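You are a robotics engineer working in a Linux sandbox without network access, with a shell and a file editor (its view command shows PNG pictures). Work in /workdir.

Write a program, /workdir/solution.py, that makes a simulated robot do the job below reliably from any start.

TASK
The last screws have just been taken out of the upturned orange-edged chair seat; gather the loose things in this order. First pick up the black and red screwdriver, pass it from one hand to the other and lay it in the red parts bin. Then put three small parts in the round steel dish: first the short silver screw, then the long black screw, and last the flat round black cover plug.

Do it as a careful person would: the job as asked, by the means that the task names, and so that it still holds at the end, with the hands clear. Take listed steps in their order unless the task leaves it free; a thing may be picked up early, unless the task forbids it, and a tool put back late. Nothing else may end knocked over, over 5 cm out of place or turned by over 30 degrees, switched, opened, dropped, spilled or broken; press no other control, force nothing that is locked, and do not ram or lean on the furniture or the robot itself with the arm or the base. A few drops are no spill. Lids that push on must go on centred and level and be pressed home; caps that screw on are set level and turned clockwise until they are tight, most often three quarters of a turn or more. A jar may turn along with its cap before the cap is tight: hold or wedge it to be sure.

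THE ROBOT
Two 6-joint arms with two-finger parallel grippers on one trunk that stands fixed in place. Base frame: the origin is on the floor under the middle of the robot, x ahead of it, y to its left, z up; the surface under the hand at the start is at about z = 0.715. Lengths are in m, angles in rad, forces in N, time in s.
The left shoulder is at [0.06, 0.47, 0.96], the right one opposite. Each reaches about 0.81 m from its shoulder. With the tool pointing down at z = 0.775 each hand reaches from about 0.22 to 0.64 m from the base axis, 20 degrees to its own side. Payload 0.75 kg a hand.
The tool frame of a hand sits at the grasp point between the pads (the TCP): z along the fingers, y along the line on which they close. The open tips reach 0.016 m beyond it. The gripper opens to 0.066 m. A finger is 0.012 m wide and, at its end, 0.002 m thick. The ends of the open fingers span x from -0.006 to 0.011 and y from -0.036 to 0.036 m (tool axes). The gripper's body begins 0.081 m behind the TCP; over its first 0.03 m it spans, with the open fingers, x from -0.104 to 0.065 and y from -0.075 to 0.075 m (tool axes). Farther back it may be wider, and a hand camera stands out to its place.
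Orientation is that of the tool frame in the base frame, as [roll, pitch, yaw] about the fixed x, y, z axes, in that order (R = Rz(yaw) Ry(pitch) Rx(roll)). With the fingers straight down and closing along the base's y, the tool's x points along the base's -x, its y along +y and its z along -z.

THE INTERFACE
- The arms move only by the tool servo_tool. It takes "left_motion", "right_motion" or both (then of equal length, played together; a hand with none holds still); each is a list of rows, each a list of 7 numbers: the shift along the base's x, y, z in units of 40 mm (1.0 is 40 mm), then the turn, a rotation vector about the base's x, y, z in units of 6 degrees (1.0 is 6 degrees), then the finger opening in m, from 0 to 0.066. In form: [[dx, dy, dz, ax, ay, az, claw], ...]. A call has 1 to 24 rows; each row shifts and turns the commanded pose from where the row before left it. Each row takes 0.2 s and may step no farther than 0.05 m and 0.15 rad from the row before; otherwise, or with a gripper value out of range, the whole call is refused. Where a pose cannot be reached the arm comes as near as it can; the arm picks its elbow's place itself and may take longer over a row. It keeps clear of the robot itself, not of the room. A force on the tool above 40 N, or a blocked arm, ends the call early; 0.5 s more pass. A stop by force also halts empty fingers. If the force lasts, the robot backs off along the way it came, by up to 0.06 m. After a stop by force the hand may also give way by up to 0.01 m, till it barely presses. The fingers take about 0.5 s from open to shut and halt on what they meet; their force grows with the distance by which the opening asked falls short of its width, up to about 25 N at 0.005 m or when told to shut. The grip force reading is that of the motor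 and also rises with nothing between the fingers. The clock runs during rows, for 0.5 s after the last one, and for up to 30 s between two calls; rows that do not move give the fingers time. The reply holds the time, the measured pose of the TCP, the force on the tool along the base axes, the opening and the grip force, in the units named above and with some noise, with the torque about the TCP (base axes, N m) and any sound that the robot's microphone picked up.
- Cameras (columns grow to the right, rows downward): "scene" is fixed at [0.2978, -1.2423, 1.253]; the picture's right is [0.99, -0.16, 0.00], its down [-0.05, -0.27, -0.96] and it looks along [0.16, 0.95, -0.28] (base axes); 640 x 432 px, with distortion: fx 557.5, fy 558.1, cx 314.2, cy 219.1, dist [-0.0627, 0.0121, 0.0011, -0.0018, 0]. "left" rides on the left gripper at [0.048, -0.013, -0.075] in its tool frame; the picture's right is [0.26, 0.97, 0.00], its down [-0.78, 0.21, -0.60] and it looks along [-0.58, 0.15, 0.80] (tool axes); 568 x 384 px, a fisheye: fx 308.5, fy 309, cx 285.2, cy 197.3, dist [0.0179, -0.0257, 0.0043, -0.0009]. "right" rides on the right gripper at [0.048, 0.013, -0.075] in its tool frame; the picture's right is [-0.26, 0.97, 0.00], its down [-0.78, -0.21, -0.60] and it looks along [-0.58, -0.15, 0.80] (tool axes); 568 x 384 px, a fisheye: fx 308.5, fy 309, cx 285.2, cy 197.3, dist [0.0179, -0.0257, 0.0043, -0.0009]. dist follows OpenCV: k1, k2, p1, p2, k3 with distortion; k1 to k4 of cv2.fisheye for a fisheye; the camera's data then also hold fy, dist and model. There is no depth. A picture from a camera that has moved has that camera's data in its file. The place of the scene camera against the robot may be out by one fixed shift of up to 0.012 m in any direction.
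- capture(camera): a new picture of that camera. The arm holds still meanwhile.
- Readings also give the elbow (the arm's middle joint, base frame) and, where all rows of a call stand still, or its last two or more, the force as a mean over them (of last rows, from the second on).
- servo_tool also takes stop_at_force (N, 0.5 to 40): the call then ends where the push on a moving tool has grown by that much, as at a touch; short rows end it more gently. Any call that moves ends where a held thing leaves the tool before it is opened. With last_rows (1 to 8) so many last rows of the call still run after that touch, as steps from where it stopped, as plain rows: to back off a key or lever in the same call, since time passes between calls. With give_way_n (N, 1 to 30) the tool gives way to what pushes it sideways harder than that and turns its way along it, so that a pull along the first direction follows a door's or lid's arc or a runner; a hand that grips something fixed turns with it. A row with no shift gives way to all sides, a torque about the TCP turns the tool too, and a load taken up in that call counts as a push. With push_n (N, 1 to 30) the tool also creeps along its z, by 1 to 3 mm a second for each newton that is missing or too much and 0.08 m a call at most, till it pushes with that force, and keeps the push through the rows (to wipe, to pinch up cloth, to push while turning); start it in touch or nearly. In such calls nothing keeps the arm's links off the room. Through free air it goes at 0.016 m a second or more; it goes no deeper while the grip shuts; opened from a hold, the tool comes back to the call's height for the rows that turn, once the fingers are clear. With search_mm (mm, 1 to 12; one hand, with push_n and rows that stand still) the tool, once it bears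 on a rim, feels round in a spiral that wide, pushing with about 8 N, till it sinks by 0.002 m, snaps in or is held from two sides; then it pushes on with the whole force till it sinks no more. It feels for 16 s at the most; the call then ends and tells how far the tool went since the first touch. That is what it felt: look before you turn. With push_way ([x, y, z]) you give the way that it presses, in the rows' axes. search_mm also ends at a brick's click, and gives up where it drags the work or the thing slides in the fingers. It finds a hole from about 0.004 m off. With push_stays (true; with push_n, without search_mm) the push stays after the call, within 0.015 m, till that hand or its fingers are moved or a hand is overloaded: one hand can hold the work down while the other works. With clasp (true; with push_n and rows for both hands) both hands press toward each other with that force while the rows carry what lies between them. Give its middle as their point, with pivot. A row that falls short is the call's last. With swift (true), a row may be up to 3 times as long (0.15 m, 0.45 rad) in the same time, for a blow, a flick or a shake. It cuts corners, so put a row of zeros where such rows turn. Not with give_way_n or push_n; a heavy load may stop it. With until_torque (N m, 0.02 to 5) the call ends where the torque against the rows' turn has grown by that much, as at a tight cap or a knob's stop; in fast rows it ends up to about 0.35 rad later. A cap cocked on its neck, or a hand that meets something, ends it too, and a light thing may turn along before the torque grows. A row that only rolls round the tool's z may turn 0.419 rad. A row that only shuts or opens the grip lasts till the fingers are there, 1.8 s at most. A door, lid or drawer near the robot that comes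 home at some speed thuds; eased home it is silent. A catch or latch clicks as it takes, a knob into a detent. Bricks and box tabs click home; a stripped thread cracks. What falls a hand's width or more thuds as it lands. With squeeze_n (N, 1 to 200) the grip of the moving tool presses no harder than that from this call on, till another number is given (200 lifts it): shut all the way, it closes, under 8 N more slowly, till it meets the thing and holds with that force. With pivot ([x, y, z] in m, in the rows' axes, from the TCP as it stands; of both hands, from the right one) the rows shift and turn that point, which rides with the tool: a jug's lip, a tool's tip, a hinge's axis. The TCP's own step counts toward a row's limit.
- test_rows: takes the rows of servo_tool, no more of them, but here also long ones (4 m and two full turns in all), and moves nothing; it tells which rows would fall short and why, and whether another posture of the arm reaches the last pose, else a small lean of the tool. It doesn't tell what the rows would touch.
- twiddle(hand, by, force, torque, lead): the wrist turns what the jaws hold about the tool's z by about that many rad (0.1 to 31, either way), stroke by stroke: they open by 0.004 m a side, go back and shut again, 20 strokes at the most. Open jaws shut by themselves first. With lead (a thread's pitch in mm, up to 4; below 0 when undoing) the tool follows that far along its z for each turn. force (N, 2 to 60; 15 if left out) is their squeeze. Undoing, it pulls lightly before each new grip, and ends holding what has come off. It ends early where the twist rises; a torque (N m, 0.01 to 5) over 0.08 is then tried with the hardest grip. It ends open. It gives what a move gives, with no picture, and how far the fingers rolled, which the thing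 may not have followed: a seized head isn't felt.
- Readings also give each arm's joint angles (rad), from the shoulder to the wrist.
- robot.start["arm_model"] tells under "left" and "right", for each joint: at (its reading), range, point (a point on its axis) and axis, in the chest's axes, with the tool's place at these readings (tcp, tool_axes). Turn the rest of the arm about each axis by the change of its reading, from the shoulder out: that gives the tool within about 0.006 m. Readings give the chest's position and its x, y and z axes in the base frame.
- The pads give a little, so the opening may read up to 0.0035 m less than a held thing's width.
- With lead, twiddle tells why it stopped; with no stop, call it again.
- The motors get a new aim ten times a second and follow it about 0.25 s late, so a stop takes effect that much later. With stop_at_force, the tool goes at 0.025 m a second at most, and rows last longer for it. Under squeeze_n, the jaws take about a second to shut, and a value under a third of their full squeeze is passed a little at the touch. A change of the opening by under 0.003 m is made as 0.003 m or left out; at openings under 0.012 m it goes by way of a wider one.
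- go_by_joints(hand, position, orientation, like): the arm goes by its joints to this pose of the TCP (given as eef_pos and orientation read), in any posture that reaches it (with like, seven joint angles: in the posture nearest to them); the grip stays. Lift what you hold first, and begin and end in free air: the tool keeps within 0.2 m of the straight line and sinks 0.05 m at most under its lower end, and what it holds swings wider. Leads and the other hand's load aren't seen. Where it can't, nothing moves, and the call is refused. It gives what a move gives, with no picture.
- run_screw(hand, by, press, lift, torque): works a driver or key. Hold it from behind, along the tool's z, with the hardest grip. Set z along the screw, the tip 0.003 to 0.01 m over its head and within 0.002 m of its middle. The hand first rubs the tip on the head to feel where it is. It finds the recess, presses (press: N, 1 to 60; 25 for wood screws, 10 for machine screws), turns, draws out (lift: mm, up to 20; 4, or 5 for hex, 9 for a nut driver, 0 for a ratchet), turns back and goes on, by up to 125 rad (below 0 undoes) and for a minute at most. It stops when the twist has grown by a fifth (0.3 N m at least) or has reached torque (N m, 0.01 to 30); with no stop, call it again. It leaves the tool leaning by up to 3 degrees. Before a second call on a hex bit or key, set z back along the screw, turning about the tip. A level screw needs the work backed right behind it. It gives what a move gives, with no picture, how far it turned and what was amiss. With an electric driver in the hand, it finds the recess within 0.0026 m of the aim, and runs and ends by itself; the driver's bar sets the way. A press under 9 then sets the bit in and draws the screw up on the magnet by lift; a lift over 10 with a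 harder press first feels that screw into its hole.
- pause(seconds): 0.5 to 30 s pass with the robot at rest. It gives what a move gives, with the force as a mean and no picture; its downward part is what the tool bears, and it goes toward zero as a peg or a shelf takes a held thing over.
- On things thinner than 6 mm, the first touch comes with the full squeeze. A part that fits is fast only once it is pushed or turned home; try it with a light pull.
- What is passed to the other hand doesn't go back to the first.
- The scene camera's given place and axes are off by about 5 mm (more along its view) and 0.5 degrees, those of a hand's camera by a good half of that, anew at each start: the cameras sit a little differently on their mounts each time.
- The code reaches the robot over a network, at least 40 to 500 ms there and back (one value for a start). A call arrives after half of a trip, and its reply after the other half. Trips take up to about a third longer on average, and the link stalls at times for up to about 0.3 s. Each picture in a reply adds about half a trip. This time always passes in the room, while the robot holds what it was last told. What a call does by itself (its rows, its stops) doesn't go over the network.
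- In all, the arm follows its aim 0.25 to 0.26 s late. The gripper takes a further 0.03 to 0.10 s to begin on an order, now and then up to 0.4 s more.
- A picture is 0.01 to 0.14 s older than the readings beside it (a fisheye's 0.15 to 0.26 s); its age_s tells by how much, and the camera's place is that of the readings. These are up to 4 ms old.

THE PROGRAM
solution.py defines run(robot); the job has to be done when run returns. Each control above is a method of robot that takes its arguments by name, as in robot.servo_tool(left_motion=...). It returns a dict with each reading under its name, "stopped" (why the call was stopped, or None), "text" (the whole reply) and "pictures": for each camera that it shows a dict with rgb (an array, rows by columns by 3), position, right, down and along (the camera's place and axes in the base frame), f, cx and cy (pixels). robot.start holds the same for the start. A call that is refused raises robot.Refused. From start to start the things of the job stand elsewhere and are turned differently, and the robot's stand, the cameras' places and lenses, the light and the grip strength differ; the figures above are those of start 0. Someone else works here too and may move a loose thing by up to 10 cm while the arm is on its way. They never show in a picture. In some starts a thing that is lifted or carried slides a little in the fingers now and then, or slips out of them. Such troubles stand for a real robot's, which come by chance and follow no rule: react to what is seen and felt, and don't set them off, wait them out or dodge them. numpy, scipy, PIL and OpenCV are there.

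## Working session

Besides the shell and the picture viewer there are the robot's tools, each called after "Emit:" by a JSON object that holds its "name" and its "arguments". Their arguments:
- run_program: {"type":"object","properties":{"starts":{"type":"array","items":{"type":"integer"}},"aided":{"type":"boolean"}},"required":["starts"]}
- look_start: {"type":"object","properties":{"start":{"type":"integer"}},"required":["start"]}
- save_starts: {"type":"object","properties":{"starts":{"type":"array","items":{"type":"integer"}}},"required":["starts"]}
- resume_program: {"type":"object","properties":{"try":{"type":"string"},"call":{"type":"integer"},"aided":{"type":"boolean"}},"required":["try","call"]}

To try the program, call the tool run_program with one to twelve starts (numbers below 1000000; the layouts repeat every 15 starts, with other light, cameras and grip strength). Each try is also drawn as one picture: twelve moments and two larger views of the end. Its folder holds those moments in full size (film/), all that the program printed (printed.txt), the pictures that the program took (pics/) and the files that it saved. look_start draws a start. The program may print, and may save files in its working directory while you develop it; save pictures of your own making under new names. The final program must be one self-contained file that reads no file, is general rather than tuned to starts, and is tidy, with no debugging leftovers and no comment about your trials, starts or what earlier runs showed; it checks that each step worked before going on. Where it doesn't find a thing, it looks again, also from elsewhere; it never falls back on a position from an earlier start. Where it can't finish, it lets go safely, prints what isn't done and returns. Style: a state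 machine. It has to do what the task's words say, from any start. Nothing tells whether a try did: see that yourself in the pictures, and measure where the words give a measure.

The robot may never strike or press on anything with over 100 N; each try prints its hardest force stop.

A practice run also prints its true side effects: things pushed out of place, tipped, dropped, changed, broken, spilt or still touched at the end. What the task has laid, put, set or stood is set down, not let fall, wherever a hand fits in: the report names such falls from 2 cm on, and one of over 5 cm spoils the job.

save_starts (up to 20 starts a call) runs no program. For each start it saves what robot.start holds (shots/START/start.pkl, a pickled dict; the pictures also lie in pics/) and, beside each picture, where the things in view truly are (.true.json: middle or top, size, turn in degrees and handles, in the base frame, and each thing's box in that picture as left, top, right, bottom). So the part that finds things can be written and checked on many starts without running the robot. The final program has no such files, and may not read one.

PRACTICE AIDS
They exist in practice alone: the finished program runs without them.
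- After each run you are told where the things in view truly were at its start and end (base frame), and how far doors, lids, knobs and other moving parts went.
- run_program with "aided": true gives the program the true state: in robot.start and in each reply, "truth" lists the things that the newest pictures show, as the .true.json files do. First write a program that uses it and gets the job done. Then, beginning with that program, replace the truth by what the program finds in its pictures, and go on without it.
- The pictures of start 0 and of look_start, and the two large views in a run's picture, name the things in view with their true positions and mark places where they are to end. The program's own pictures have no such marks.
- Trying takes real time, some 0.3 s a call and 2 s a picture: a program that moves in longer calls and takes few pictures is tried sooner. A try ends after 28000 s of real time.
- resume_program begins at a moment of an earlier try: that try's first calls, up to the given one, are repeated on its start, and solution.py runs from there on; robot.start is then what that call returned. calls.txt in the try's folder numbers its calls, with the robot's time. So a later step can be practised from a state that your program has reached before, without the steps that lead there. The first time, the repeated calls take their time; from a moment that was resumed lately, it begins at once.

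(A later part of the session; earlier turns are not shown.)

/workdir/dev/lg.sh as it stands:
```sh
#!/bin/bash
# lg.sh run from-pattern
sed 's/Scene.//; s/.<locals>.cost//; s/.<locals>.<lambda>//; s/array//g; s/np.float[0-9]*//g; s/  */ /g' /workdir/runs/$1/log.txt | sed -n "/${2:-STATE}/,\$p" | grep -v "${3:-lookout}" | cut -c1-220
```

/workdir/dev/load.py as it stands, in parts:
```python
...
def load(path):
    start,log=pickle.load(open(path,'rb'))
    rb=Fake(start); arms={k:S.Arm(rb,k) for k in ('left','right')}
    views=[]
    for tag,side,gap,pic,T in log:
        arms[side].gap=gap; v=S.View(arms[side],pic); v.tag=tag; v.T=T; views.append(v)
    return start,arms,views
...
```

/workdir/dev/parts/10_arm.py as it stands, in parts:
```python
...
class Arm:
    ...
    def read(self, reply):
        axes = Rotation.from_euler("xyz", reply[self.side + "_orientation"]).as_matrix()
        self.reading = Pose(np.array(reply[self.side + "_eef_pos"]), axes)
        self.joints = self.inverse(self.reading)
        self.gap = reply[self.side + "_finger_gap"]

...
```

Emit:
{"name": "run_program", "arguments": {"starts": [45,46,47,48,49,50,51,52,53,54,55,56]}}

```text
start 45: the program ran to its end; ended at 402 s after 149 calls; force stops 0; side effects: none; picture: runs/027_start45/film.png
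truly, at the start (base frame, m): cross-head screwdriver middle [0.61, 0.218, 0.808], turned -172.0 degrees; parts bin middle [0.678, -0.238, 0.777], turned -153.0 degrees; short screw middle [0.444, 0.15, 0.802], turned -90.0 degrees; parts dish middle [0.358, -0.21, 0.727], turned 178.0 degrees; long screw middle [0.463, 0.03, 0.8], turned -90.0 degrees; cover plug middle [0.323, -0.032, 0.719], turned -94.0 degrees; front left wheel pair middle [0.45, 0.868, 0.964], turned to 0.0 degrees (shut 0.0, open 360.0); castor middle [0.473, 0.884, 0.965], turned -70.0 degrees; front right wheel pair middle [0.366, 0.982, 0.964], turned to 0.0 degrees (shut 0.0, open 360.0); castor middle [0.393, 0.975, 0.965], turned -120.0 degrees; washer middle [0.344, -0.3, 0.716], turned -90.0 degrees; front right castor hole middle [0.687, 0.853, 0.981], turned to 0.0 degrees (shut 0.0, open 360.0)
truly, at the end (base frame, m): cross-head screwdriver middle [0.688, -0.178, 0.809], turned 25.0 degrees; parts bin middle [0.678, -0.238, 0.778], turned -153.0 degrees; short screw middle [0.371, -0.227, 0.724], turned -69.0 degrees; parts dish middle [0.358, -0.21, 0.727], turned 179.0 degrees; long screw middle [0.377, -0.194, 0.724], turned -100.0 degrees; cover plug middle [0.34, -0.206, 0.723], turned -111.0 degrees; washer middle [0.344, -0.3, 0.716], turned -90.0 degrees; front left wheel pair middle [0.45, 0.868, 0.964], turned to 0.0 degrees (shut 0.0, open 360.0); castor middle [0.473, 0.884, 0.965], turned -70.0 degrees
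truly, parts that move: front left wheel pair turns from 0 (shut) to 360 (open) degrees: 0 at the start, 0 to 0 on the way, 0 at the end; front right wheel pair turns from 0 (shut) to 360 (open) degrees: 0 at the start, 0 to 0 on the way, 0 at the end; front right castor hole turns from 0 (shut) to 360 (open) degrees: 0 at the start, 0 to 0 on the way, 0 at the end; front left armrest hole slides from 0 (shut) to 0 (open) mm: -0 at the start, -0 to -0 on the way, -0 at the end; front right plate hole slides from 0 (shut) to 0 (open) mm: -0 at the start, -0 to -0 on the way, -0 at the end; front right armrest hole slides from 0 (shut) to 0 (open) mm: -0 at the start, -0 to -0 on the way, -0 at the end; back right armrest hole slides from 0 (shut) to 0 (open) mm: -0 at the start, -0 to -0 on the way, -0 at the end; front left plate hole slides from 0 (shut) to 0 (open) mm: -0 at the start, -0 to -0 on the way, -0 at the end
All put away.

start 46: the program ran to its end; ended at 427 s after 157 calls; force stops 0; side effects: none; picture: runs/027_start46/film.png
truly, at the start (base frame, m): cross-head screwdriver middle [0.616, 0.259, 0.808], turned -172.0 degrees; parts bin middle [0.767, -0.244, 0.777], turned 22.0 degrees; short screw middle [0.45, 0.191, 0.802], turned -90.0 degrees; parts dish middle [0.299, -0.155, 0.727], turned 31.0 degrees; long screw middle [0.469, 0.071, 0.8], turned -90.0 degrees; cover plug middle [0.25, 0.011, 0.719], turned 92.0 degrees; front left wheel pair middle [0.4, 1.018, 0.964], turned to 0.0 degrees (shut 0.0, open 360.0); castor middle [0.423, 1.033, 0.965], turned -70.0 degrees; washer middle [0.35, -0.259, 0.716], turned -90.0 degrees; castor middle [0.343, 1.125, 0.965], turned -120.0 degrees
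truly, at the end (base frame, m): cross-head screwdriver middle [0.793, -0.188, 0.813], turned 13.0 degrees; parts bin middle [0.767, -0.244, 0.778], turned 22.0 degrees; short screw middle [0.304, -0.142, 0.724], turned -114.0 degrees; parts dish middle [0.299, -0.156, 0.727], turned 31.0 degrees; long screw middle [0.283, -0.154, 0.724], turned -16.0 degrees; cover plug middle [0.311, -0.172, 0.723], turned 110.0 degrees; washer middle [0.35, -0.259, 0.716], turned -90.0 degrees; seat plate middle [0.645, -0.535, 0.746], turned -90.0 degrees; tilt tension knob middle [0.697, -0.535, 0.764], turned to 0.0 degrees (shut 0.0, open 720.0); height lever middle [0.6, -0.716, 0.746], turned to -0.0 degrees (shut 0.0, open 6.0)
truly, parts that move: front left wheel pair turns from 0 (shut) to 360 (open) degrees: 0 at the start, 0 to 0 on the way, 0 at the end; tilt tension knob turns from 0 (shut) to 720 (open) degrees: 0 at the start, 0 to 0 on the way, 0 at the end; front right plate hole slides from 0 (shut) to 0 (open) mm: -0 at the start, -0 to -0 on the way, -0 at the end; front left armrest hole slides from 0 (shut) to 0 (open) mm: -0 at the start, -0 to -0 on the way, -0 at the end; front right armrest hole slides from 0 (shut) to 0 (open) mm: -0 at the start, -0 to -0 on the way, -0 at the end; front left plate hole slides from 0 (shut) to 0 (open) mm: -0 at the start, -0 to -0 on the way, -0 at the end; back left armrest hole slides from 0 (shut) to 0 (open) mm: -0 at the start, -0 to -0 on the way, -0 at the end; height lever turns from 0 (shut) to 6 (open) degrees: -0 at the start, -0 to -0 on the way, -0 at the end
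All put away.

start 47: the program ran to its end; ended at 391 s after 125 calls; force stops 0; side effects: none; picture: runs/027_start47/film.png
truly, at the start (base frame, m): cross-head screwdriver middle [0.566, 0.181, 0.808], turned -172.0 degrees; parts bin middle [0.643, -0.264, 0.777], turned -68.0 degrees; short screw middle [0.4, 0.113, 0.802], turned -90.0 degrees; parts dish middle [0.343, -0.197, 0.727], turned 89.0 degrees; long screw middle [0.419, -0.007, 0.8], turned -90.0 degrees; cover plug middle [0.264, -0.029, 0.719], turned -162.0 degrees; chair seat middle [0.584, 0.123, 0.763], turned -90.0 degrees; washer middle [0.3, -0.337, 0.716], turned -90.0 degrees
truly, at the end (base frame, m): cross-head screwdriver middle [0.637, -0.295, 0.804], turned -66.0 degrees; parts bin middle [0.643, -0.264, 0.778], turned -68.0 degrees; short screw middle [0.335, -0.216, 0.727], turned -147.0 degrees; parts dish middle [0.343, -0.197, 0.727], turned 89.0 degrees; long screw middle [0.347, -0.169, 0.724], turned -43.0 degrees; cover plug middle [0.365, -0.2, 0.723], turned -164.0 degrees; washer middle [0.3, -0.337, 0.716], turned -90.0 degrees; back left armrest hole middle [0.522, 0.285, 0.787], slid to -0.0 (shut 0.0, open 0.0); front left wheel pair middle [0.35, 0.868, 0.964], turned to 0.0 degrees (shut 0.0, open 360.0); seat plate middle [0.595, -0.685, 0.746], turned -90.0 degrees; tilt tension knob middle [0.647, -0.685, 0.764], turned to 0.0 degrees (shut 0.0, open 720.0)
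truly, parts that move: front left wheel pair turns from 0 (shut) to 360 (open) degrees: 0 at the start, 0 to 0 on the way, 0 at the end; front left plate hole slides from 0 (shut) to 0 (open) mm: -0 at the start, -0 to -0 on the way, -0 at the end; front left armrest hole slides from 0 (shut) to 0 (open) mm: -0 at the start, -0 to -0 on the way, -0 at the end; front right plate hole slides from 0 (shut) to 0 (open) mm: -0 at the start, -0 to -0 on the way, -0 at the end; back right armrest hole slides from 0 (shut) to 0 (open) mm: -0 at the start, -0 to -0 on the way, -0 at the end; front right armrest hole slides from 0 (shut) to 0 (open) mm: -0 at the start, -0 to -0 on the way, -0 at the end; back left armrest hole slides from 0 (shut) to 0 (open) mm: -0 at the start, -0 to -0 on the way, -0 at the end; tilt tension knob turns from 0 (shut) to 720 (open) degrees: 0 at the start, 0 to 0 on the way, 0 at the end
All put away.

start 48: the program ran to its end; ended at 446 s after 171 calls; force stops 0; side effects: none; picture: runs/027_start48/film.png
truly, at the start (base frame, m): cross-head screwdriver middle [0.616, 0.212, 0.808], turned -172.0 degrees; parts bin middle [0.679, -0.298, 0.777], turned 31.0 degrees; short screw middle [0.45, 0.144, 0.802], turned -90.0 degrees; parts dish middle [0.423, -0.173, 0.727], turned 117.0 degrees; long screw middle [0.469, 0.024, 0.8], turned -90.0 degrees; cover plug middle [0.338, -0.055, 0.719], turned -173.0 degrees; front left wheel pair middle [0.4, 0.918, 0.964], turned to 0.0 degrees (shut 0.0, open 360.0); castor middle [0.423, 0.933, 0.965], turned -70.0 degrees; front right castor hole middle [0.637, 0.903, 0.981], turned to 0.0 degrees (shut 0.0, open 360.0); castor middle [0.343, 1.025, 0.965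], turned -120.0 degrees; front right wheel pair middle [0.316, 1.032, 0.964], turned to 0.0 degrees (shut 0.0, open 360.0); washer middle [0.35, -0.306, 0.716], turned -90.0 degrees
truly, at the end (base frame, m): cross-head screwdriver middle [0.679, -0.244, 0.795], turned 128.0 degrees; parts bin middle [0.679, -0.298, 0.778], turned 31.0 degrees; short screw middle [0.425, -0.144, 0.724], turned 144.0 degrees; parts dish middle [0.421, -0.171, 0.727], turned 117.0 degrees; long screw middle [0.44, -0.195, 0.724], turned -104.0 degrees; cover plug middle [0.403, -0.172, 0.723], turned 176.0 degrees; washer middle [0.35, -0.306, 0.716], turned -90.0 degrees; seat plate middle [0.645, -0.635, 0.746], turned -90.0 degrees
truly, parts that move: front left wheel pair turns from 0 (shut) to 360 (open) degrees: 0 at the start, 0 to 0 on the way, 0 at the end; front right castor hole turns from 0 (shut) to 360 (open) degrees: 0 at the start, 0 to 0 on the way, 0 at the end; front right wheel pair turns from 0 (shut) to 360 (open) degrees: 0 at the start, 0 to 0 on the way, 0 at the end; front left armrest hole slides from 0 (shut) to 0 (open) mm: -0 at the start, -0.1 to -0 on the way, -0.1 at the end; front right plate hole slides from 0 (shut) to 0 (open) mm: -0 at the start, -0.1 to -0 on the way, -0.1 at the end; front right armrest hole slides from 0 (shut) to 0 (open) mm: -0 at the start, -0.1 to -0 on the way, -0.1 at the end; back right armrest hole slides from 0 (shut) to 0 (open) mm: -0 at the start, -0.1 to -0 on the way, -0.1 at the end; front left plate hole slides from 0 (shut) to 0 (open) mm: -0 at the start, -0.1 to -0 on the way, -0.1 at the end
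pick_part: the right fingers shut to 0 mm, which is no proper hold
All put away.

start 49: the program ran to its end; ended at 973 s after 326 calls; force stops 0; side effects: none; picture: runs/027_start49/film.png
truly, at the start (base frame, m): cross-head screwdriver middle [0.566, 0.166, 0.808], turned -172.0 degrees; parts bin middle [0.682, -0.322, 0.777], turned -170.0 degrees; short screw middle [0.4, 0.098, 0.802], turned -90.0 degrees; parts dish middle [0.381, -0.247, 0.727], turned -60.0 degrees; long screw middle [0.419, -0.022, 0.8], turned -90.0 degrees; cover plug middle [0.256, -0.055, 0.719], turned -134.0 degrees; front left wheel pair middle [0.35, 0.868, 0.964], turned to 0.0 degrees (shut 0.0, open 360.0); castor middle [0.373, 0.884, 0.965], turned -70.0 degrees; front right castor hole middle [0.587, 0.853, 0.981], turned to 0.0 degrees (shut 0.0, open 360.0); castor middle [0.293, 0.975, 0.965], turned -120.0 degrees; front right wheel pair middle [0.266, 0.982, 0.964], turned to 0.0 degrees (shut 0.0, open 360.0)
truly, at the end (base frame, m): cross-head screwdriver middle [0.682, -0.291, 0.81], turned 12.0 degrees; parts bin middle [0.643, -0.297, 0.777], turned -166.0 degrees; short screw middle [0.393, 0.084, 0.799], turned 129.0 degrees; parts dish middle [0.381, -0.247, 0.727], turned -60.0 degrees; long screw middle [0.419, -0.022, 0.8], turned -90.0 degrees; cover plug middle [0.256, -0.055, 0.719], turned -134.0 degrees; washer middle [0.3, -0.352, 0.716], turned -90.0 degrees; back left armrest hole middle [0.522, 0.27, 0.787], slid to -0.0 (shut 0.0, open 0.0); front left wheel pair middle [0.35, 0.868, 0.964], turned to 0.0 degrees (shut 0.0, open 360.0); castor middle [0.373, 0.884, 0.965], turned -70.0 degrees; seat plate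 middle [0.595, -0.685, 0.746], turned -90.0 degrees; tilt tension knob middle [0.647, -0.685, 0.764], turned to 0.0 degrees (shut 0.0, open 720.0)
truly, parts that move: front left wheel pair turns from 0 (shut) to 360 (open) degrees: 0 at the start, 0 to 0 on the way, 0 at the end; front right castor hole turns from 0 (shut) to 360 (open) degrees: 0 at the start, 0 to 0 on the way, 0 at the end; front right wheel pair turns from 0 (shut) to 360 (open) degrees: 0 at the start, 0 to 0 on the way, 0 at the end; front left armrest hole slides from 0 (shut) to 0 (open) mm: -0 at the start, -0 to -0 on the way, -0 at the end; front left plate hole slides from 0 (shut) to 0 (open) mm: -0 at the start, -0 to -0 on the way, -0 at the end; front right plate hole slides from 0 (shut) to 0 (open) mm: -0 at the start, -0 to -0 on the way, -0 at the end; back right armrest hole slides from 0 (shut) to 0 (open) mm: -0 at the start, -0 to -0 on the way, -0 at the end; back left armrest hole slides from 0 (shut) to 0 (open) mm: -0 at the start, -0 to -0 on the way, -0 at the end
lay_driver: the right hand stays 14 mm off its aim
lay_driver: the right hand stays 18 mm off its aim
lay_driver: the right hand stays 26 mm off its aim
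pick_part: the right arm stopped short (stopped in row 7 (right hand): the held thing left the tool; the commanded pose is now the measured one)
find_part: the short silver screw is not in sight
find_part: the short silver screw is not in sight
find_part: the short silver screw is not in sight
Not put away: short silver screw, long black screw, cover plug

start 50: the program ran to its end; ended at 385 s after 132 calls; force stops 0; side effects: none; picture: runs/027_start50/film.png
truly, at the start (base frame, m): cross-head screwdriver middle [0.566, 0.157, 0.808], turned -172.0 degrees; parts bin middle [0.691, -0.323, 0.777], turned -39.0 degrees; short screw middle [0.4, 0.089, 0.802], turned -90.0 degrees; parts dish middle [0.345, -0.258, 0.727], turned 138.0 degrees; long screw middle [0.419, -0.031, 0.8], turned -90.0 degrees; cover plug middle [0.282, -0.014, 0.719], turned 44.0 degrees; front right armrest hole middle [0.358, -0.007, 0.787], slid to -0.0 (shut 0.0, open 0.0); washer middle [0.3, -0.361, 0.716], turned -90.0 degrees; chair seat middle [0.584, 0.099, 0.763], turned -90.0 degrees
truly, at the end (base frame, m): cross-head screwdriver middle [0.668, -0.339, 0.762], turned -141.0 degrees; parts bin middle [0.691, -0.323, 0.778], turned -39.0 degrees; short screw middle [0.35, -0.272, 0.724], turned -30.0 degrees; parts dish middle [0.345, -0.258, 0.727], turned 138.0 degrees; long screw middle [0.344, -0.235, 0.724], turned -52.0 degrees; cover plug middle [0.326, -0.262, 0.723], turned 81.0 degrees; washer middle [0.3, -0.361, 0.716], turned -90.0 degrees; back left armrest hole middle [0.522, 0.261, 0.787], slid to -0.0 (shut 0.0, open 0.0); seat plate middle [0.595, -0.685, 0.746], turned -90.0 degrees; tilt tension knob middle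 [0.647, -0.685, 0.764], turned to 0.0 degrees (shut 0.0, open 720.0)
truly, parts that move: front right armrest hole slides from 0 (shut) to 0 (open) mm: -0 at the start, -0 to -0 on the way, -0 at the end; front left wheel pair turns from 0 (shut) to 360 (open) degrees: 0 at the start, 0 to 0 on the way, 0 at the end; front left plate hole slides from 0 (shut) to 0 (open) mm: -0 at the start, -0 to -0 on the way, -0 at the end; front left armrest hole slides from 0 (shut) to 0 (open) mm: -0 at the start, -0 to -0 on the way, -0 at the end; front right plate hole slides from 0 (shut) to 0 (open) mm: -0 at the start, -0 to -0 on the way, -0 at the end; back right armrest hole slides from 0 (shut) to 0 (open) mm: -0 at the start, -0 to -0 on the way, -0 at the end; back left armrest hole slides from 0 (shut) to 0 (open) mm: -0 at the start, -0 to -0 on the way, -0 at the end; tilt tension knob turns from 0 (shut) to 720 (open) degrees: 0 at the start, 0 to 0 on the way, 0 at the end
All put away.

start 51: the program ran to its end; ended at 596 s after 211 calls; force stops 0; side effects: none; picture: runs/027_start51/film.png
truly, at the start (base frame, m): cross-head screwdriver middle [0.716, 0.268, 0.808], turned -172.0 degrees; parts bin middle [0.713, -0.304, 0.777], turned -89.0 degrees; short screw middle [0.55, 0.2, 0.802], turned -90.0 degrees; parts dish middle [0.467, -0.162, 0.727], turned 168.0 degrees; long screw middle [0.569, 0.08, 0.8], turned -90.0 degrees; cover plug middle [0.313, -0.102, 0.719], turned 15.0 degrees; front left wheel pair middle [0.4, 0.918, 0.964], turned to 0.0 degrees (shut 0.0, open 360.0); castor middle [0.423, 0.934, 0.965], turned -70.0 degrees; washer middle [0.45, -0.25, 0.716], turned -90.0 degrees; castor middle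 [0.343, 1.025, 0.965], turned -120.0 degrees; front right wheel pair middle [0.316, 1.032, 0.964], turned to 0.0 degrees (shut 0.0, open 360.0); front right castor hole middle [0.637, 0.903, 0.981], turned to 0.0 degrees (shut 0.0, open 360.0)
truly, at the end (base frame, m): cross-head screwdriver middle [0.639, -0.278, 0.773], turned 167.0 degrees; parts bin middle [0.718, -0.305, 0.778], turned -89.0 degrees; short screw middle [0.483, -0.175, 0.724], turned -151.0 degrees; parts dish middle [0.467, -0.162, 0.727], turned 169.0 degrees; long screw middle [0.458, -0.15, 0.724], turned 125.0 degrees; cover plug middle [0.463, -0.184, 0.723], turned -11.0 degrees; washer middle [0.45, -0.25, 0.716], turned -90.0 degrees; seat plate middle [0.645, -0.635, 0.746], turned -90.0 degrees
truly, parts that move: front left wheel pair turns from 0 (shut) to 360 (open) degrees: 0 at the start, 0 to 0 on the way, 0 at the end; front right wheel pair turns from 0 (shut) to 360 (open) degrees: 0 at the start, 0 to 0 on the way, 0 at the end; front right castor hole turns from 0 (shut) to 360 (open) degrees: 0 at the start, 0 to 0 on the way, 0 at the end; front right armrest hole slides from 0 (shut) to 0 (open) mm: -0 at the start, -0.1 to -0 on the way, -0.1 at the end; front left armrest hole slides from 0 (shut) to 0 (open) mm: -0 at the start, -0.1 to -0 on the way, -0.1 at the end; tilt tension knob turns from 0 (shut) to 720 (open) degrees: 0 at the start, 0 to 0 on the way, 0 at the end; front left plate hole slides from 0 (shut) to 0 (open) mm: -0 at the start, -0.1 to -0 on the way, -0.1 at the end; front right plate hole slides from 0 (shut) to 0 (open) mm: -0 at the start, -0.1 to -0 on the way, -0.1 at the end
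draw_driver: the left arm stopped short (no reason given)
All put away.

start 52: the program ran to its end; ended at 483 s after 156 calls; force stops 0; side effects: none; picture: runs/027_start52/film.png
truly, at the start (base frame, m): cross-head screwdriver middle [0.58, 0.268, 0.808], turned -172.0 degrees; parts bin middle [0.625, -0.233, 0.777], turned -129.0 degrees; short screw middle [0.414, 0.2, 0.802], turned -90.0 degrees; parts dish middle [0.371, -0.132, 0.727], turned 90.0 degrees; long screw middle [0.433, 0.08, 0.8], turned -90.0 degrees; cover plug middle [0.251, -0.043, 0.719], turned 78.0 degrees; front left wheel pair middle [0.4, 0.918, 0.964], turned to 0.0 degrees (shut 0.0, open 360.0); castor middle [0.423, 0.934, 0.965], turned -70.0 degrees; castor middle [0.343, 1.025, 0.965], turned -120.0 degrees; front right wheel pair middle [0.316, 1.032, 0.964], turned to 0.0 degrees (shut 0.0, open 360.0); front right castor hole middle [0.637, 0.903, 0.981], turned to 0.0 degrees (shut 0.0, open 360.0); washer middle [0.314, -0.25, 0.716], turned -90.0 degrees
truly, at the end (base frame, m): cross-head screwdriver middle [0.601, -0.215, 0.762], turned 158.0 degrees; parts bin middle [0.625, -0.233, 0.778], turned -129.0 degrees; short screw middle [0.346, -0.117, 0.724], turned -4.0 degrees; parts dish middle [0.37, -0.128, 0.727], turned 90.0 degrees; long screw middle [0.385, -0.152, 0.724], turned -93.0 degrees; cover plug middle [0.376, -0.108, 0.723], turned 91.0 degrees; washer middle [0.314, -0.25, 0.716], turned -90.0 degrees; seat plate middle [0.645, -0.635, 0.746], turned -90.0 degrees; chair seat middle [0.598, 0.21, 0.763], turned -90.0 degrees
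truly, parts that move: front left wheel pair turns from 0 (shut) to 360 (open) degrees: 0 at the start, 0 to 0 on the way, 0 at the end; front right wheel pair turns from 0 (shut) to 360 (open) degrees: 0 at the start, 0 to 0 on the way, 0 at the end; front right castor hole turns from 0 (shut) to 360 (open) degrees: 0 at the start, 0 to 0 on the way, 0 at the end; front left plate hole slides from 0 (shut) to 0 (open) mm: -0 at the start, -0 to -0 on the way, -0 at the end; front right plate hole slides from 0 (shut) to 0 (open) mm: -0 at the start, -0 to -0 on the way, -0 at the end; front left armrest hole slides from 0 (shut) to 0 (open) mm: -0 at the start, -0 to -0 on the way, -0 at the end; back right armrest hole slides from 0 (shut) to 0 (open) mm: -0 at the start, -0 to -0 on the way, -0 at the end; front right armrest hole slides from 0 (shut) to 0 (open) mm: -0 at the start, -0 to -0 on the way, -0 at the end
All put away.

start 53: the program ran to its end; ended at 515 s after 154 calls; force stops 0; side effects: none; picture: runs/027_start53/film.png
truly, at the start (base frame, m): cross-head screwdriver middle [0.616, 0.22, 0.808], turned -172.0 degrees; parts bin middle [0.73, -0.208, 0.777], turned -66.0 degrees; short screw middle [0.45, 0.152, 0.802], turned -90.0 degrees; parts dish middle [0.432, -0.198, 0.727], turned -21.0 degrees; long screw middle [0.469, 0.032, 0.8], turned -90.0 degrees; cover plug middle [0.322, -0.221, 0.719], turned 174.0 degrees; front left wheel pair middle [0.4, 0.918, 0.964], turned to 0.0 degrees (shut 0.0, open 360.0); castor middle [0.423, 0.934, 0.965], turned -70.0 degrees; front right castor hole middle [0.637, 0.903, 0.981], turned to 0.0 degrees (shut 0.0, open 360.0); castor middle [0.343, 1.025,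 0.965], turned -120.0 degrees; front right wheel pair middle [0.316, 1.032, 0.964], turned to 0.0 degrees (shut 0.0, open 360.0); washer middle [0.35, -0.298, 0.716], turned -90.0 degrees
truly, at the end (base frame, m): cross-head screwdriver middle [0.697, -0.259, 0.807], turned -54.0 degrees; parts bin middle [0.73, -0.208, 0.778], turned -66.0 degrees; short screw middle [0.466, -0.174, 0.724], turned -170.0 degrees; parts dish middle [0.432, -0.199, 0.727], turned -21.0 degrees; long screw middle [0.421, -0.174, 0.724], turned -29.0 degrees; cover plug middle [0.454, -0.202, 0.723], turned 166.0 degrees; washer middle [0.35, -0.298, 0.716], turned -90.0 degrees; seat plate middle [0.645, -0.635, 0.746], turned -90.0 degrees
truly, parts that move: front left wheel pair turns from 0 (shut) to 360 (open) degrees: 0 at the start, 0 to 0 on the way, 0 at the end; front right castor hole turns from 0 (shut) to 360 (open) degrees: 0 at the start, 0 to 0 on the way, 0 at the end; front right wheel pair turns from 0 (shut) to 360 (open) degrees: 0 at the start, 0 to 0 on the way, 0 at the end; front left armrest hole slides from 0 (shut) to 0 (open) mm: -0 at the start, -0 to -0 on the way, -0 at the end; front right plate hole slides from 0 (shut) to 0 (open) mm: -0 at the start, -0 to -0 on the way, -0 at the end; front right armrest hole slides from 0 (shut) to 0 (open) mm: -0 at the start, -0 to -0 on the way, -0 at the end; back right armrest hole slides from 0 (shut) to 0 (open) mm: -0 at the start, -0 to -0 on the way, -0 at the end; front left plate hole slides from 0 (shut) to 0 (open) mm: -0 at the start, -0 to -0 on the way, -0 at the end
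lay_driver: the hand cannot get the screwdriver down into the bin
All put away.

start 54: the program ran to its end; ended at 396 s after 141 calls; force stops 0; side effects: none; picture: runs/027_start54/film.png
truly, at the start (base frame, m): cross-head screwdriver middle [0.616, 0.071, 0.808], turned -172.0 degrees; parts bin middle [0.603, -0.369, 0.777], turned 163.0 degrees; short screw middle [0.45, 0.003, 0.802], turned -90.0 degrees; parts dish middle [0.4, -0.338, 0.727], turned -59.0 degrees; long screw middle [0.469, -0.117, 0.8], turned -90.0 degrees; cover plug middle [0.284, -0.248, 0.719], turned 73.0 degrees; front left wheel pair middle [0.4, 0.918, 0.964], turned to 0.0 degrees (shut 0.0, open 360.0); castor middle [0.423, 0.934, 0.965], turned -70.0 degrees; washer middle [0.35, -0.447, 0.716], turned -90.0 degrees; front right castor hole middle [0.637, 0.903, 0.981], turned to 0.0 degrees (shut 0.0, open 360.0)
truly, at the end (base frame, m): cross-head screwdriver middle [0.6, -0.353, 0.76], turned 72.0 degrees; parts bin middle [0.603, -0.369, 0.778], turned 163.0 degrees; short screw middle [0.395, -0.321, 0.724], turned -137.0 degrees; parts dish middle [0.399, -0.334, 0.727], turned -60.0 degrees; long screw middle [0.391, -0.339, 0.724], turned -70.0 degrees; cover plug middle [0.427, -0.332, 0.723], turned 53.0 degrees; washer middle [0.35, -0.447, 0.716], turned -90.0 degrees; seat plate middle [0.645, -0.635, 0.746], turned -90.0 degrees; back left armrest hole middle [0.572, 0.175, 0.787], slid to -0.0 (shut 0.0, open 0.0)
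truly, parts that move: front left wheel pair turns from 0 (shut) to 360 (open) degrees: 0 at the start, 0 to 0 on the way, 0 at the end; front right castor hole turns from 0 (shut) to 360 (open) degrees: 0 at the start, 0 to 0 on the way, 0 at the end; front left plate hole slides from 0 (shut) to 0 (open) mm: -0 at the start, -0 to -0 on the way, -0 at the end; front left armrest hole slides from 0 (shut) to 0 (open) mm: -0 at the start, -0 to -0 on the way, -0 at the end; front right plate hole slides from 0 (shut) to 0 (open) mm: -0 at the start, -0 to -0 on the way, -0 at the end; front right armrest hole slides from 0 (shut) to 0 (open) mm: -0 at the start, -0 to -0 on the way, -0 at the end; tilt tension knob turns from 0 (shut) to 720 (open) degrees: 0 at the start, 0 to 0 on the way, 0 at the end; back left armrest hole slides from 0 (shut) to 0 (open) mm: -0 at the start, -0 to -0 on the way, -0 at the end
All put away.

start 55: the program ran to its end; ended at 453 s after 171 calls; force stops 0; side effects: none; picture: runs/027_start55/film.png
truly, at the start (base frame, m): cross-head screwdriver middle [0.566, 0.304, 0.808], turned -172.0 degrees; parts bin middle [0.677, -0.263, 0.777], turned 30.0 degrees; short screw middle [0.4, 0.236, 0.802], turned -90.0 degrees; parts dish middle [0.378, -0.121, 0.727], turned -84.0 degrees; long screw middle [0.419, 0.116, 0.8], turned -90.0 degrees; cover plug middle [0.222, -0.02, 0.719], turned -83.0 degrees; front left wheel pair middle [0.35, 0.918, 0.964], turned to 0.0 degrees (shut 0.0, open 360.0); castor middle [0.373, 0.933, 0.965], turned -70.0 degrees; front right castor hole middle [0.587, 0.903, 0.981], turned to 0.0 degrees (shut 0.0, open 360.0); castor middle [0.293, 1.025, 0.965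], turned -120.0 degrees; front right wheel pair middle [0.266, 1.032, 0.964], turned to 0.0 degrees (shut 0.0, open 360.0); washer middle [0.3, -0.214, 0.716], turned -90.0 degrees; front left armrest hole middle [0.358, 0.352, 0.787], slid to -0.0 (shut 0.0, open 0.0)
truly, at the end (base frame, m): cross-head screwdriver middle [0.686, -0.212, 0.808], turned 29.0 degrees; parts bin middle [0.677, -0.263, 0.778], turned 30.0 degrees; short screw middle [0.399, -0.104, 0.724], turned -135.0 degrees; parts dish middle [0.378, -0.121, 0.727], turned -84.0 degrees; long screw middle [0.384, -0.145, 0.724], turned 139.0 degrees; cover plug middle [0.359, -0.125, 0.723], turned -48.0 degrees; washer middle [0.3, -0.214, 0.716], turned -90.0 degrees; seat plate middle [0.595, -0.635, 0.746], turned -90.0 degrees; chair seat middle [0.584, 0.246, 0.763], turned -90.0 degrees; tilt tension knob middle [0.647, -0.635, 0.764], turned to 0.0 degrees (shut 0.0, open 720.0)
truly, parts that move: front left wheel pair turns from 0 (shut) to 360 (open) degrees: 0 at the start, 0 to 0 on the way, 0 at the end; front right castor hole turns from 0 (shut) to 360 (open) degrees: 0 at the start, 0 to 0 on the way, 0 at the end; front right wheel pair turns from 0 (shut) to 360 (open) degrees: 0 at the start, 0 to 0 on the way, 0 at the end; front left armrest hole slides from 0 (shut) to 0 (open) mm: -0 at the start, -0 to -0 on the way, -0 at the end; tilt tension knob turns from 0 (shut) to 720 (open) degrees: 0 at the start, 0 to 0 on the way, 0 at the end; front right armrest hole slides from 0 (shut) to 0 (open) mm: -0 at the start, -0 to -0 on the way, -0 at the end; front left plate hole slides from 0 (shut) to 0 (open) mm: -0 at the start, -0 to -0 on the way, -0 at the end; front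 right plate hole slides from 0 (shut) to 0 (open) mm: -0 at the start, -0 to -0 on the way, -0 at the end
All put away.

start 56: the program ran to its end; ended at 390 s after 144 calls; force stops 0; side effects: none; picture: runs/027_start56/film.png
truly, at the start (base frame, m): cross-head screwdriver middle [0.573, 0.268, 0.808], turned -172.0 degrees; parts bin middle [0.556, -0.228, 0.777], turned -173.0 degrees; short screw middle [0.407, 0.2, 0.802], turned -90.0 degrees; parts dish middle [0.366, -0.168, 0.727], turned -83.0 degrees; long screw middle [0.426, 0.08, 0.8], turned -90.0 degrees; cover plug middle [0.259, -0.151, 0.719], turned 38.0 degrees; front left wheel pair middle [0.4, 0.918, 0.964], turned to 0.0 degrees (shut 0.0, open 360.0); castor middle [0.423, 0.933, 0.965], turned -70.0 degrees; front right castor hole middle [0.637, 0.903, 0.981], turned to 0.0 degrees (shut 0.0, open 360.0); castor middle [0.343, 1.025, 0.965], turned -120.0 degrees; front right wheel pair middle [0.316, 1.032, 0.964], turned to 0.0 degrees (shut 0.0, open 360.0); washer middle [0.307, -0.25, 0.716], turned -90.0 degrees
truly, at the end (base frame, m): cross-head screwdriver middle [0.551, -0.216, 0.76], turned 98.0 degrees; parts bin middle [0.556, -0.228, 0.778], turned -173.0 degrees; short screw middle [0.363, -0.153, 0.728], turned 12.0 degrees; parts dish middle [0.366, -0.168, 0.727], turned -83.0 degrees; long screw middle [0.388, -0.189, 0.724], turned -101.0 degrees; cover plug middle [0.377, -0.144, 0.723], turned 40.0 degrees; washer middle [0.307, -0.25, 0.716], turned -90.0 degrees; seat plate middle [0.645, -0.635, 0.746], turned -90.0 degrees; chair seat middle [0.591, 0.21, 0.763], turned -90.0 degrees
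truly, parts that move: front left wheel pair turns from 0 (shut) to 360 (open) degrees: 0 at the start, 0 to 0 on the way, 0 at the end; front right castor hole turns from 0 (shut) to 360 (open) degrees: 0 at the start, 0 to 0 on the way, 0 at the end; front right wheel pair turns from 0 (shut) to 360 (open) degrees: 0 at the start, 0 to 0 on the way, 0 at the end; front right plate hole slides from 0 (shut) to 0 (open) mm: -0 at the start, -0 to -0 on the way, -0 at the end; front left armrest hole slides from 0 (shut) to 0 (open) mm: -0 at the start, -0 to -0 on the way, -0 at the end; back right armrest hole slides from 0 (shut) to 0 (open) mm: -0 at the start, -0 to -0 on the way, -0 at the end; front right armrest hole slides from 0 (shut) to 0 (open) mm: -0 at the start, -0 to -0 on the way, -0 at the end; front left plate hole slides from 0 (shut) to 0 (open) mm: -0 at the start, -0 to -0 on the way, -0 at the end
All put away.
```

```bash
cd /workdir/dev; ./lg.sh 027_start49 "STATE hand_over" "lookout\|dish" | cut -c1-170 | grep -v "sight \[\]" | head -100
```

```text
[34 88] STATE hand_over
[34 88] cheapest neck_grip 0.27 [ 0.037 3.04 -0.01 0.115 -0.022 0.02 0. -0.112] 7168
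[34 88] cheapest meeting 0.99 [ 0.478 0.012 0.872 3.203 -0.03 -0.029 -2.449] 5194
[34 88] meet a.joints [ 0.63 0.8 1.44 2.21 0.49 -1.03] [ 0.61 0.88 1.31 1.6 0.95 -0.56]
[39 132] seen_again [ -4.122 -10.772 -239.2418] [0.6901 0.73 ]
[40 136] approach 0.03 [-1.4 1.7 -0.7]
[41 138] approach 0.01 [ 0.5 -0.5 0.2]
[42 140] approach 0.0 [-0.2 0.4 -1.8]
[43 141] approach + [-0.3 0.3 -1.1]
[44 145] gap right 0.0216
[46 151] STATE lay_driver
[50 163] bin (([ 0.6928, -0.3167, 0.715 ]), (-167.89360873193337), (0.9012138188608777))
[50 163] sag 0.3555370731337215
[51 163] cheapest plan_laying 0.27 [ 3.018 0.001 0.115 0.006 0.02 0. -0.154] 4900
[55 199] bin change 0
[56 199] sag 0.8137788774176662
[58 205] arc err [-0.3321 -1.1168 0.7944]
[59 208] arc err [-2.2824 -0.8663 2.6158]
[60 210] arc err [-3.0648 -0.022 2.1981]
[61 212] arc err [-2.7922 -0.7589 2.9292]
[62 214] arc err [-0.8955 0.3453 7.3078]
[62 214] rest [ 0.7203 -0.3106 0.8037] [12.4498 43.2196]
[63 217] release err [ 1.6956 0.927 13.5797]
[64 219] TROUBLE the right hand stays 14 mm off its aim
[64 219] STATE recover
[65 220] STATE lay_driver
[68 229] bin (([ 0.6832, -0.3192, 0.715 ]), (-163.01663610008902), (0.931239972495989))
[68 229] sag 0.033310043446593586
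[69 229] cheapest plan_laying 0.26 [ 3.084 0.006 0.116 -0.046 0.02 0. -0.205] 5978
[73 265] bin change 0
[74 265] sag 0.8658048304592074
[76 272] arc err [1.2721 0.904 3.7545]
[77 274] arc err [-0.196 -1.087 3.9183]
[78 276] arc err [-0.7331 0.1487 4.1319]
[79 278] arc err [-1.0494 -0.0421 2.9481]
[80 280] arc err [0.3993 1.6557 6.5299]
[81 283] arc err [ 2.1379 2.7957 11.5578]
[81 283] rest [ 0.7078 -0.3036 0.8036] [14.3626 43.1921]
[82 285] release err [ 4.1893 3.0334 17.6867]
[83 287] TROUBLE the right hand stays 18 mm off its aim
[83 287] STATE recover
[84 288] STATE lay_driver
[87 297] bin (([ 0.7106, -0.2899, 0.715 ]), (-76.06195249469624), (0.9186548511701886))
[87 297] sag 0.0
[88 297] cheapest plan_laying 0.3 [ 3.056 0.075 0.116 -0.083 0.02 0. -0.31 ] 7154
[91 329] bin change 0
[92 329] sag 0.77908370835138
[94 336] arc err [4.3002 2.3455 9.7733]
[95 339] arc err [ 4.6685 -5.6126 9.1783]
[96 341] arc err [ 6.0497 -5.4678 10.0413]
[97 344] arc err [ 6.7801 -6.7255 13.1182]
[98 347] arc err [ 8.3936 -8.2635 17.4097]
[98 347] rest [ 0.6276 -0.2817 0.8035] [99.1699 43.1284]
[99 350] release err [10.8881 -8.3761 21.8913]
[100 352] TROUBLE the right hand stays 26 mm off its aim
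[100 352] STATE recover
[101 353] STATE lay_driver
[104 359] bin (([ 0.6529, -0.2931, 0.715 ]), (-162.53970515144235), (0.9626633478531424))
[104 359] sag 0.05875370004285635
[105 359] cheapest plan_laying 0.26 [ 3.094 -0.004 0.116 0.046 0.02 0. 0.191] 4900
[109 392] bin change 0
[110 392] sag 0.42226915775769136
[112 398] arc err [-1.7757 0.4615 -1.2948]
[113 400] arc err [-0.9994 -0.4082 -0.0562]
[114 402] arc err [ 0.4291 -0.9666 2.6365]
[114 402] rest [ 0.6815 -0.2904 0.8036] [20.0819 43.1881]
[115 404] release err [ 0.6013 -0.5876 5.8489]
[117 410] STATE check_driver
[120 418] bin (([ 0.6521, -0.2929, 0.715 ]), (-164.58687819027588), (0.9291206624605678))
[120 418] handle area 2356
[120 418] STATE find_part
[122 423] sight [(([0.4027, 0.1019, 0.809 ]), ([-0., -0., -1.]), (0.92))]
[124 426] sight [(([0.4047, 0.1066, 0.8015]), ([ 0.32, 0.89, -0.32]), (0.89))]
[124 426] joined [0.4027 0.1019 0.809 ] [-0. -0. -1.] 0.8925289421774144
[124 426] STATE pick_part
[124 426] cheapest pinch 0.32 [0.01 0.531] 280
[126 429] shift [0.5325 0.4973 0. ] 1
[127 432] approach 0.03 [-1.1 -2. -2.7]
[128 434] approach 0.01 [-0.9 -0.7 -2.4]
[129 436] approach 0.0 [-0.6 1.5 0.9]
[130 438] !! stopped in row 7 (right hand): the held thing left the tool; the commanded pose is now the measured one ["right joints allow a turn about the tool's z of: [2
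[130 438] TROUBLE the right arm stopped short (stopped in row 7 (right hand): the held thing left the tool; the commanded pose is now the measured one)
[130 438] STATE recover
[134 448] STATE find_part
[136 451] sight [(([0.3929, 0.0929, 0.8015]), ([ 0.82, -0.47, -0.32]), (0.71))]
[145 481] sight [(([0.401 , 0.0841, 0.8015]), ([-0.16, 0.93, -0.32]), (0.71))]
[148 491] sight [(([0.3954, 0.0913, 0.8015]), ([ 0.82, -0.47, -0.32]), (0.71))]
[165 533] sight [(([0.7964, 0.1645, 0.8015]), ([ 0.61, -0.73, -0.32]), (0.76))]
[194 609] sight [(([ 0.815 , -0.5968, 0.7215]), ([ 0. , 0.95, -0.32]), (0.7))]
[194 609] TROUBLE the short silver screw is not in sight
[194 609] STATE recover
[195 611] STATE find_part
[198 617] sight [(([0.3928, 0.0925, 0.8015]), ([ 0.82, -0.47, -0.32]), (0.76))]
[202 624] sight [(([0.398 , 0.0903, 0.8015]), ([-0.73, -0.61, -0.32]), (0.68))]
[216 666] sight [(([0.3922, 0.0936, 0.8015]), ([ 0.82, -0.47, -0.32]), (0.68))]
[233 709] sight [(([0.6816, 0.3892, 0.7215]), ([ 0.61, 0.73, -0.32]), (0.67))]
[256 774] sight [(([ 0.8139, -0.5988, 0.7215]), ([ 0.16, 0.93, -0.32]), (0.79)), (([ 0.8161, -0.5802, 0.7215]), ([-0. , -0.95, -0.32]), (0.68))]
[258 779] sight [(([ 0.8392, -0.6176, 0.7215]), ([ 0.93, 0.16, -0.32]), (0.77)), (([ 0.8136, -0.5859, 0.7215]), ([ 0.32, -0.89, -0.32]), (0.69))]
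[262 787] sight [(([ 0.8349, -0.6116, 0.717 ]), ([0., 0., 1.]), (0.8)), (([ 0.8168, -0.6011, 0.7215]), ([-0.16, 0.93, -0.32]), (0.71))]
[262 787] TROUBLE the short silver screw is not in sight
```

View /workdir/runs/027_start49/film.png

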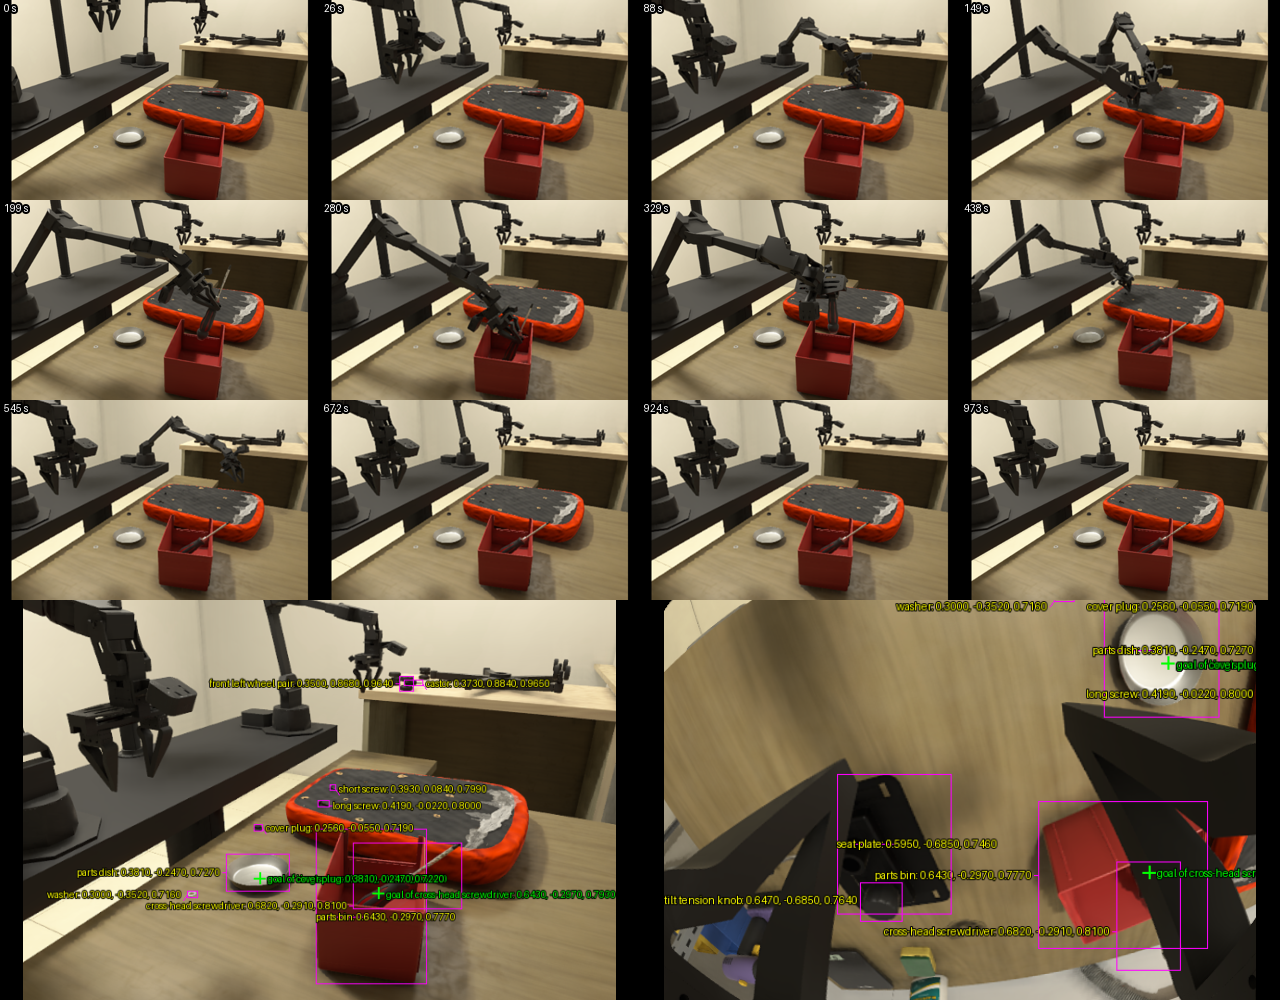

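```bash
cd /workdir/dev; export OMP_NUM_THREADS=1; cat > t36.py <<'EOF'
import pickle,glob,re,numpy as np,sys
for r in sorted(glob.glob('/workdir/runs/'+sys.argv[1])):
    try: d=pickle.load(open(r+'/dump.pkl','rb'))
    except Exception: continue
    log=open(r+'/log.txt').read()
    F={s:[(round(rr[s+'_gripper_force'],0),round(rr[s+'_finger_gap']*1000,1)) for n,side,kw,rr in d['calls'] if side==s and kw[s+'_motion'][-1][6]==0 and kw[s+'_motion'][0][6]>0] for s in('left','right')}
    print(r.split('/')[-1],'L',F['left'][:1],'R',F['right'][:2],'seen',re.findall(r'seen_again \[([^\]]*)\]',log)[-1].split(),'sag',[round(float(x),2) for x in re.findall(r'\] sag (\S+)',log)],'rel',re.findall(r'rest .*\n.*release err \[([^\]]*)\]',log)[0].split()[2])
EOF
python t36.py '0[12][91457]_start*' 2>&1 | tail -28; cat t19.py; cat pics.py
```

```text
014_start1 L [(33.0, 30.4)] R [(33.0, 22.3)] seen ['-1.4786', '4.813', '7.8661'] sag [] rel 3.1745
Traceback (most recent call last):
  File "/workdir/dev/t36.py", line 7, in <module>
    print(r.split('/')[-1],'L',F['left'][:1],'R',F['right'][:2],'seen',re.findall(r'seen_again \[([^\]]*)\]',log)[-1].split(),'sag',[round(float(x),2) for x in re.findall(r'\] sag (\S+)',log)],'rel',re.findall(r'rest .*\n.*release err \[([^\]]*)\]',log)[0].split()[2])
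                                                                       ~~~~~~~~~~~~~~~~~~~~~~~~~~~~~~~~~~~~~~~~~~^^^^
IndexError: list index out of range
from load import *
# t19.py run x y z [slice]
run=sys.argv[1]; p=np.array([float(a) for a in sys.argv[2:5]]); arms,views,seat=run_views(run)
ims=[];lab=[]
for v in eval('views[%s]'%(sys.argv[5] if len(sys.argv)>5 else ':')):
    sh=v.sheet(p,0.045,0.0005,p[2],coarsest=0.002)
    if sh.seen[60:120,60:120].mean()>0.5: ims.append(sh.rgb*sh.seen[...,None]); lab.append(str(views.index(v)))
montage(ims[:32],8,'m.png',lab)
import sys,glob; sys.path.insert(0,'/workdir/dev')
from util import *
ims=[];lab=[]
for a in sys.argv[1:]:
    d,sl=a.split('@'); fs=sorted(glob.glob(f'/workdir/runs/{d}/pics/*.png'))
    for q in sl.split(','):
        for f in (eval(f'fs[{q}]') if ':' in q else [fs[int(q)]]): ims.append(np.array(Image.open(f).convert('RGB'))); lab.append(d+' '+str(fs.index(f))+' '+f.split('/')[-1])
montage(ims,3,'/workdir/dev/m.png',lab)
```

```bash
cd /workdir/dev; export OMP_NUM_THREADS=1; for g in '019*' '021*' '024*' '027*'; do python t36.py "$g" 2>&1 | sed "s/'//g" ; done; python t19.py 027_start49 0.395 0.09 0.80 '11:60'
```

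```text
019_start10 L [(32.0, 30.0)] R [(33.0, 22.4), (30.0, 12.9)] seen [0.0717, 5.6976, -0.541] sag [] rel 0.2966
019_start11 L [(33.0, 30.8)] R [(32.0, 23.2)] seen [2.8525, 4.7746, 16.5416] sag [] rel 0.9493
019_start12 L [(33.0, 31.5)] R [(33.0, 24.9), (33.0, 11.4)] seen [5.2096, 2.6712, 8.2454] sag [] rel 3.1566
019_start13 L [(27.0, 30.9)] R [(26.0, 24.3), (24.0, 12.9)] seen [2.973, 2.8168, 6.28] sag [] rel 2.6455
019_start14 L [(23.0, 24.4)] R [(23.0, 24.4), (21.0, 12.4)] seen [2.2721, -5.7721, -33.8401] sag [] rel -1.0438
019_start20 L [(30.0, 30.7)] R [(30.0, 22.3), (29.0, 12.5)] seen [0.5363, 4.0687, 27.4944] sag [] rel 0.9998
Traceback (most recent call last):
  File "/workdir/dev/t36.py", line 7, in <module>
    print(r.split(/)[-1],L,F[left][:1],R,F[right][:2],seen,re.findall(rseen_again \[([^\]]*)\],log)[-1].split(),sag,[round(float(x),2) for x in re.findall(r\] sag (\S+),log)],rel,re.findall(rrest .*\n.*release err \[([^\]]*)\],log)[0].split()[2])
                                                                                                                                                                                                       ~~~~~~~~~~~~~~~~~~~~~~~~~~~~~~~~~~~~~~~~~~~~~~~~~~~~~~^^^
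IndexError: list index out of range
021_start11 L [(33.0, 30.8)] R [(33.0, 23.4), (31.0, 12.3)] seen [2.4644, 4.4142, 10.5291] sag [] rel -1.9315
021_start25 L [(27.0, 29.7)] R [(27.0, 23.7), (24.0, 12.4)] seen [1.3945, 4.8919, 0.4197] sag [] rel 4.524
021_start27 L [(22.0, 30.1)] R [(21.0, 24.6), (21.0, 12.2)] seen [3.1151, 4.4223, 23.2547] sag [] rel 9.7545
021_start36 L [(32.0, 24.1)] R [(32.0, 21.6), (31.0, 12.2)] seen [-1.4377, 9.3582, -12.8166] sag [] rel 0.0371
024_start42 L [(28.0, 30.8)] R [(29.0, 23.8), (28.0, 12.3)] seen [0.8665, 3.6345, 29.8893] sag [0.03, 0.01] rel -0.062
027_start45 L [(33.0, 29.6)] R [(33.0, 23.6), (30.0, 12.2)] seen [1.9945, 1.7455, 56.5977] sag [0.0, 0.04] rel 5.9484
027_start46 L [(33.0, 29.4)] R [(33.0, 24.6), (31.0, 12.5)] seen [4.6047, 3.5882, -28.604] sag [0.0, 0.08] rel 9.0058
027_start47 L [(33.0, 29.6)] R [(32.0, 23.8), (31.0, 12.2)] seen [2.6932, 3.5032, -32.528] sag [0.0, 0.0] rel 3.9341
027_start48 L [(33.0, 24.1)] R [(32.0, 22.1), (26.0, 0.0)] seen [-1.2883, 4.1182, 11.7759] sag [0.01, 0.03] rel 2.28
027_start49 L [(20.0, 30.0)] R [(19.0, 21.6), (16.0, 0.0)] seen [-4.122, -10.772, -239.2418] sag [0.36, 0.81, 0.03, 0.87, 0.0, 0.78, 0.06, 0.42] rel 13.5797
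027_start50 L [(33.0, 29.5)] R [(33.0, 23.2), (32.0, 12.5)] seen [0.2939, 3.6509, 33.4688] sag [0.0, 0.0] rel 1.1971
027_start51 L [(21.0, 24.4)] R [(22.0, 24.6), (22.0, 11.6)] seen [6.2017, 2.4817, 5.4671] sag [0.04, 0.05] rel 3.4796
027_start52 L [(25.0, 30.8)] R [(25.0, 23.0), (22.0, 12.6)] seen [-0.3812, -14.2061, -266.6217] sag [0.0, 0.0] rel 1.7465
027_start53 L [(32.0, 29.1)] R [(29.0, 21.4), (32.0, 12.6)] seen [-2.6764, 5.738, 104.1301] sag [0.02, 0.05, 0.04] rel 5.5939
027_start54 L [(26.0, 23.8)] R [(26.0, 24.4), (25.0, 12.2)] seen [-0.1024, 8.8472, 45.2974] sag [0.06, 0.08] rel 1.1782
027_start55 L [(28.0, 31.5)] R [(28.0, 23.2), (29.0, 12.5)] seen [-0.41, 2.2865, 15.0757] sag [0.0, 0.0] rel 1.2532
027_start56 L [(33.0, 29.8)] R [(32.0, 24.3), (31.0, 12.5)] seen [4.0448, 2.9468, 0.9677] sag [0.01, 0.07] rel 1.9139
```

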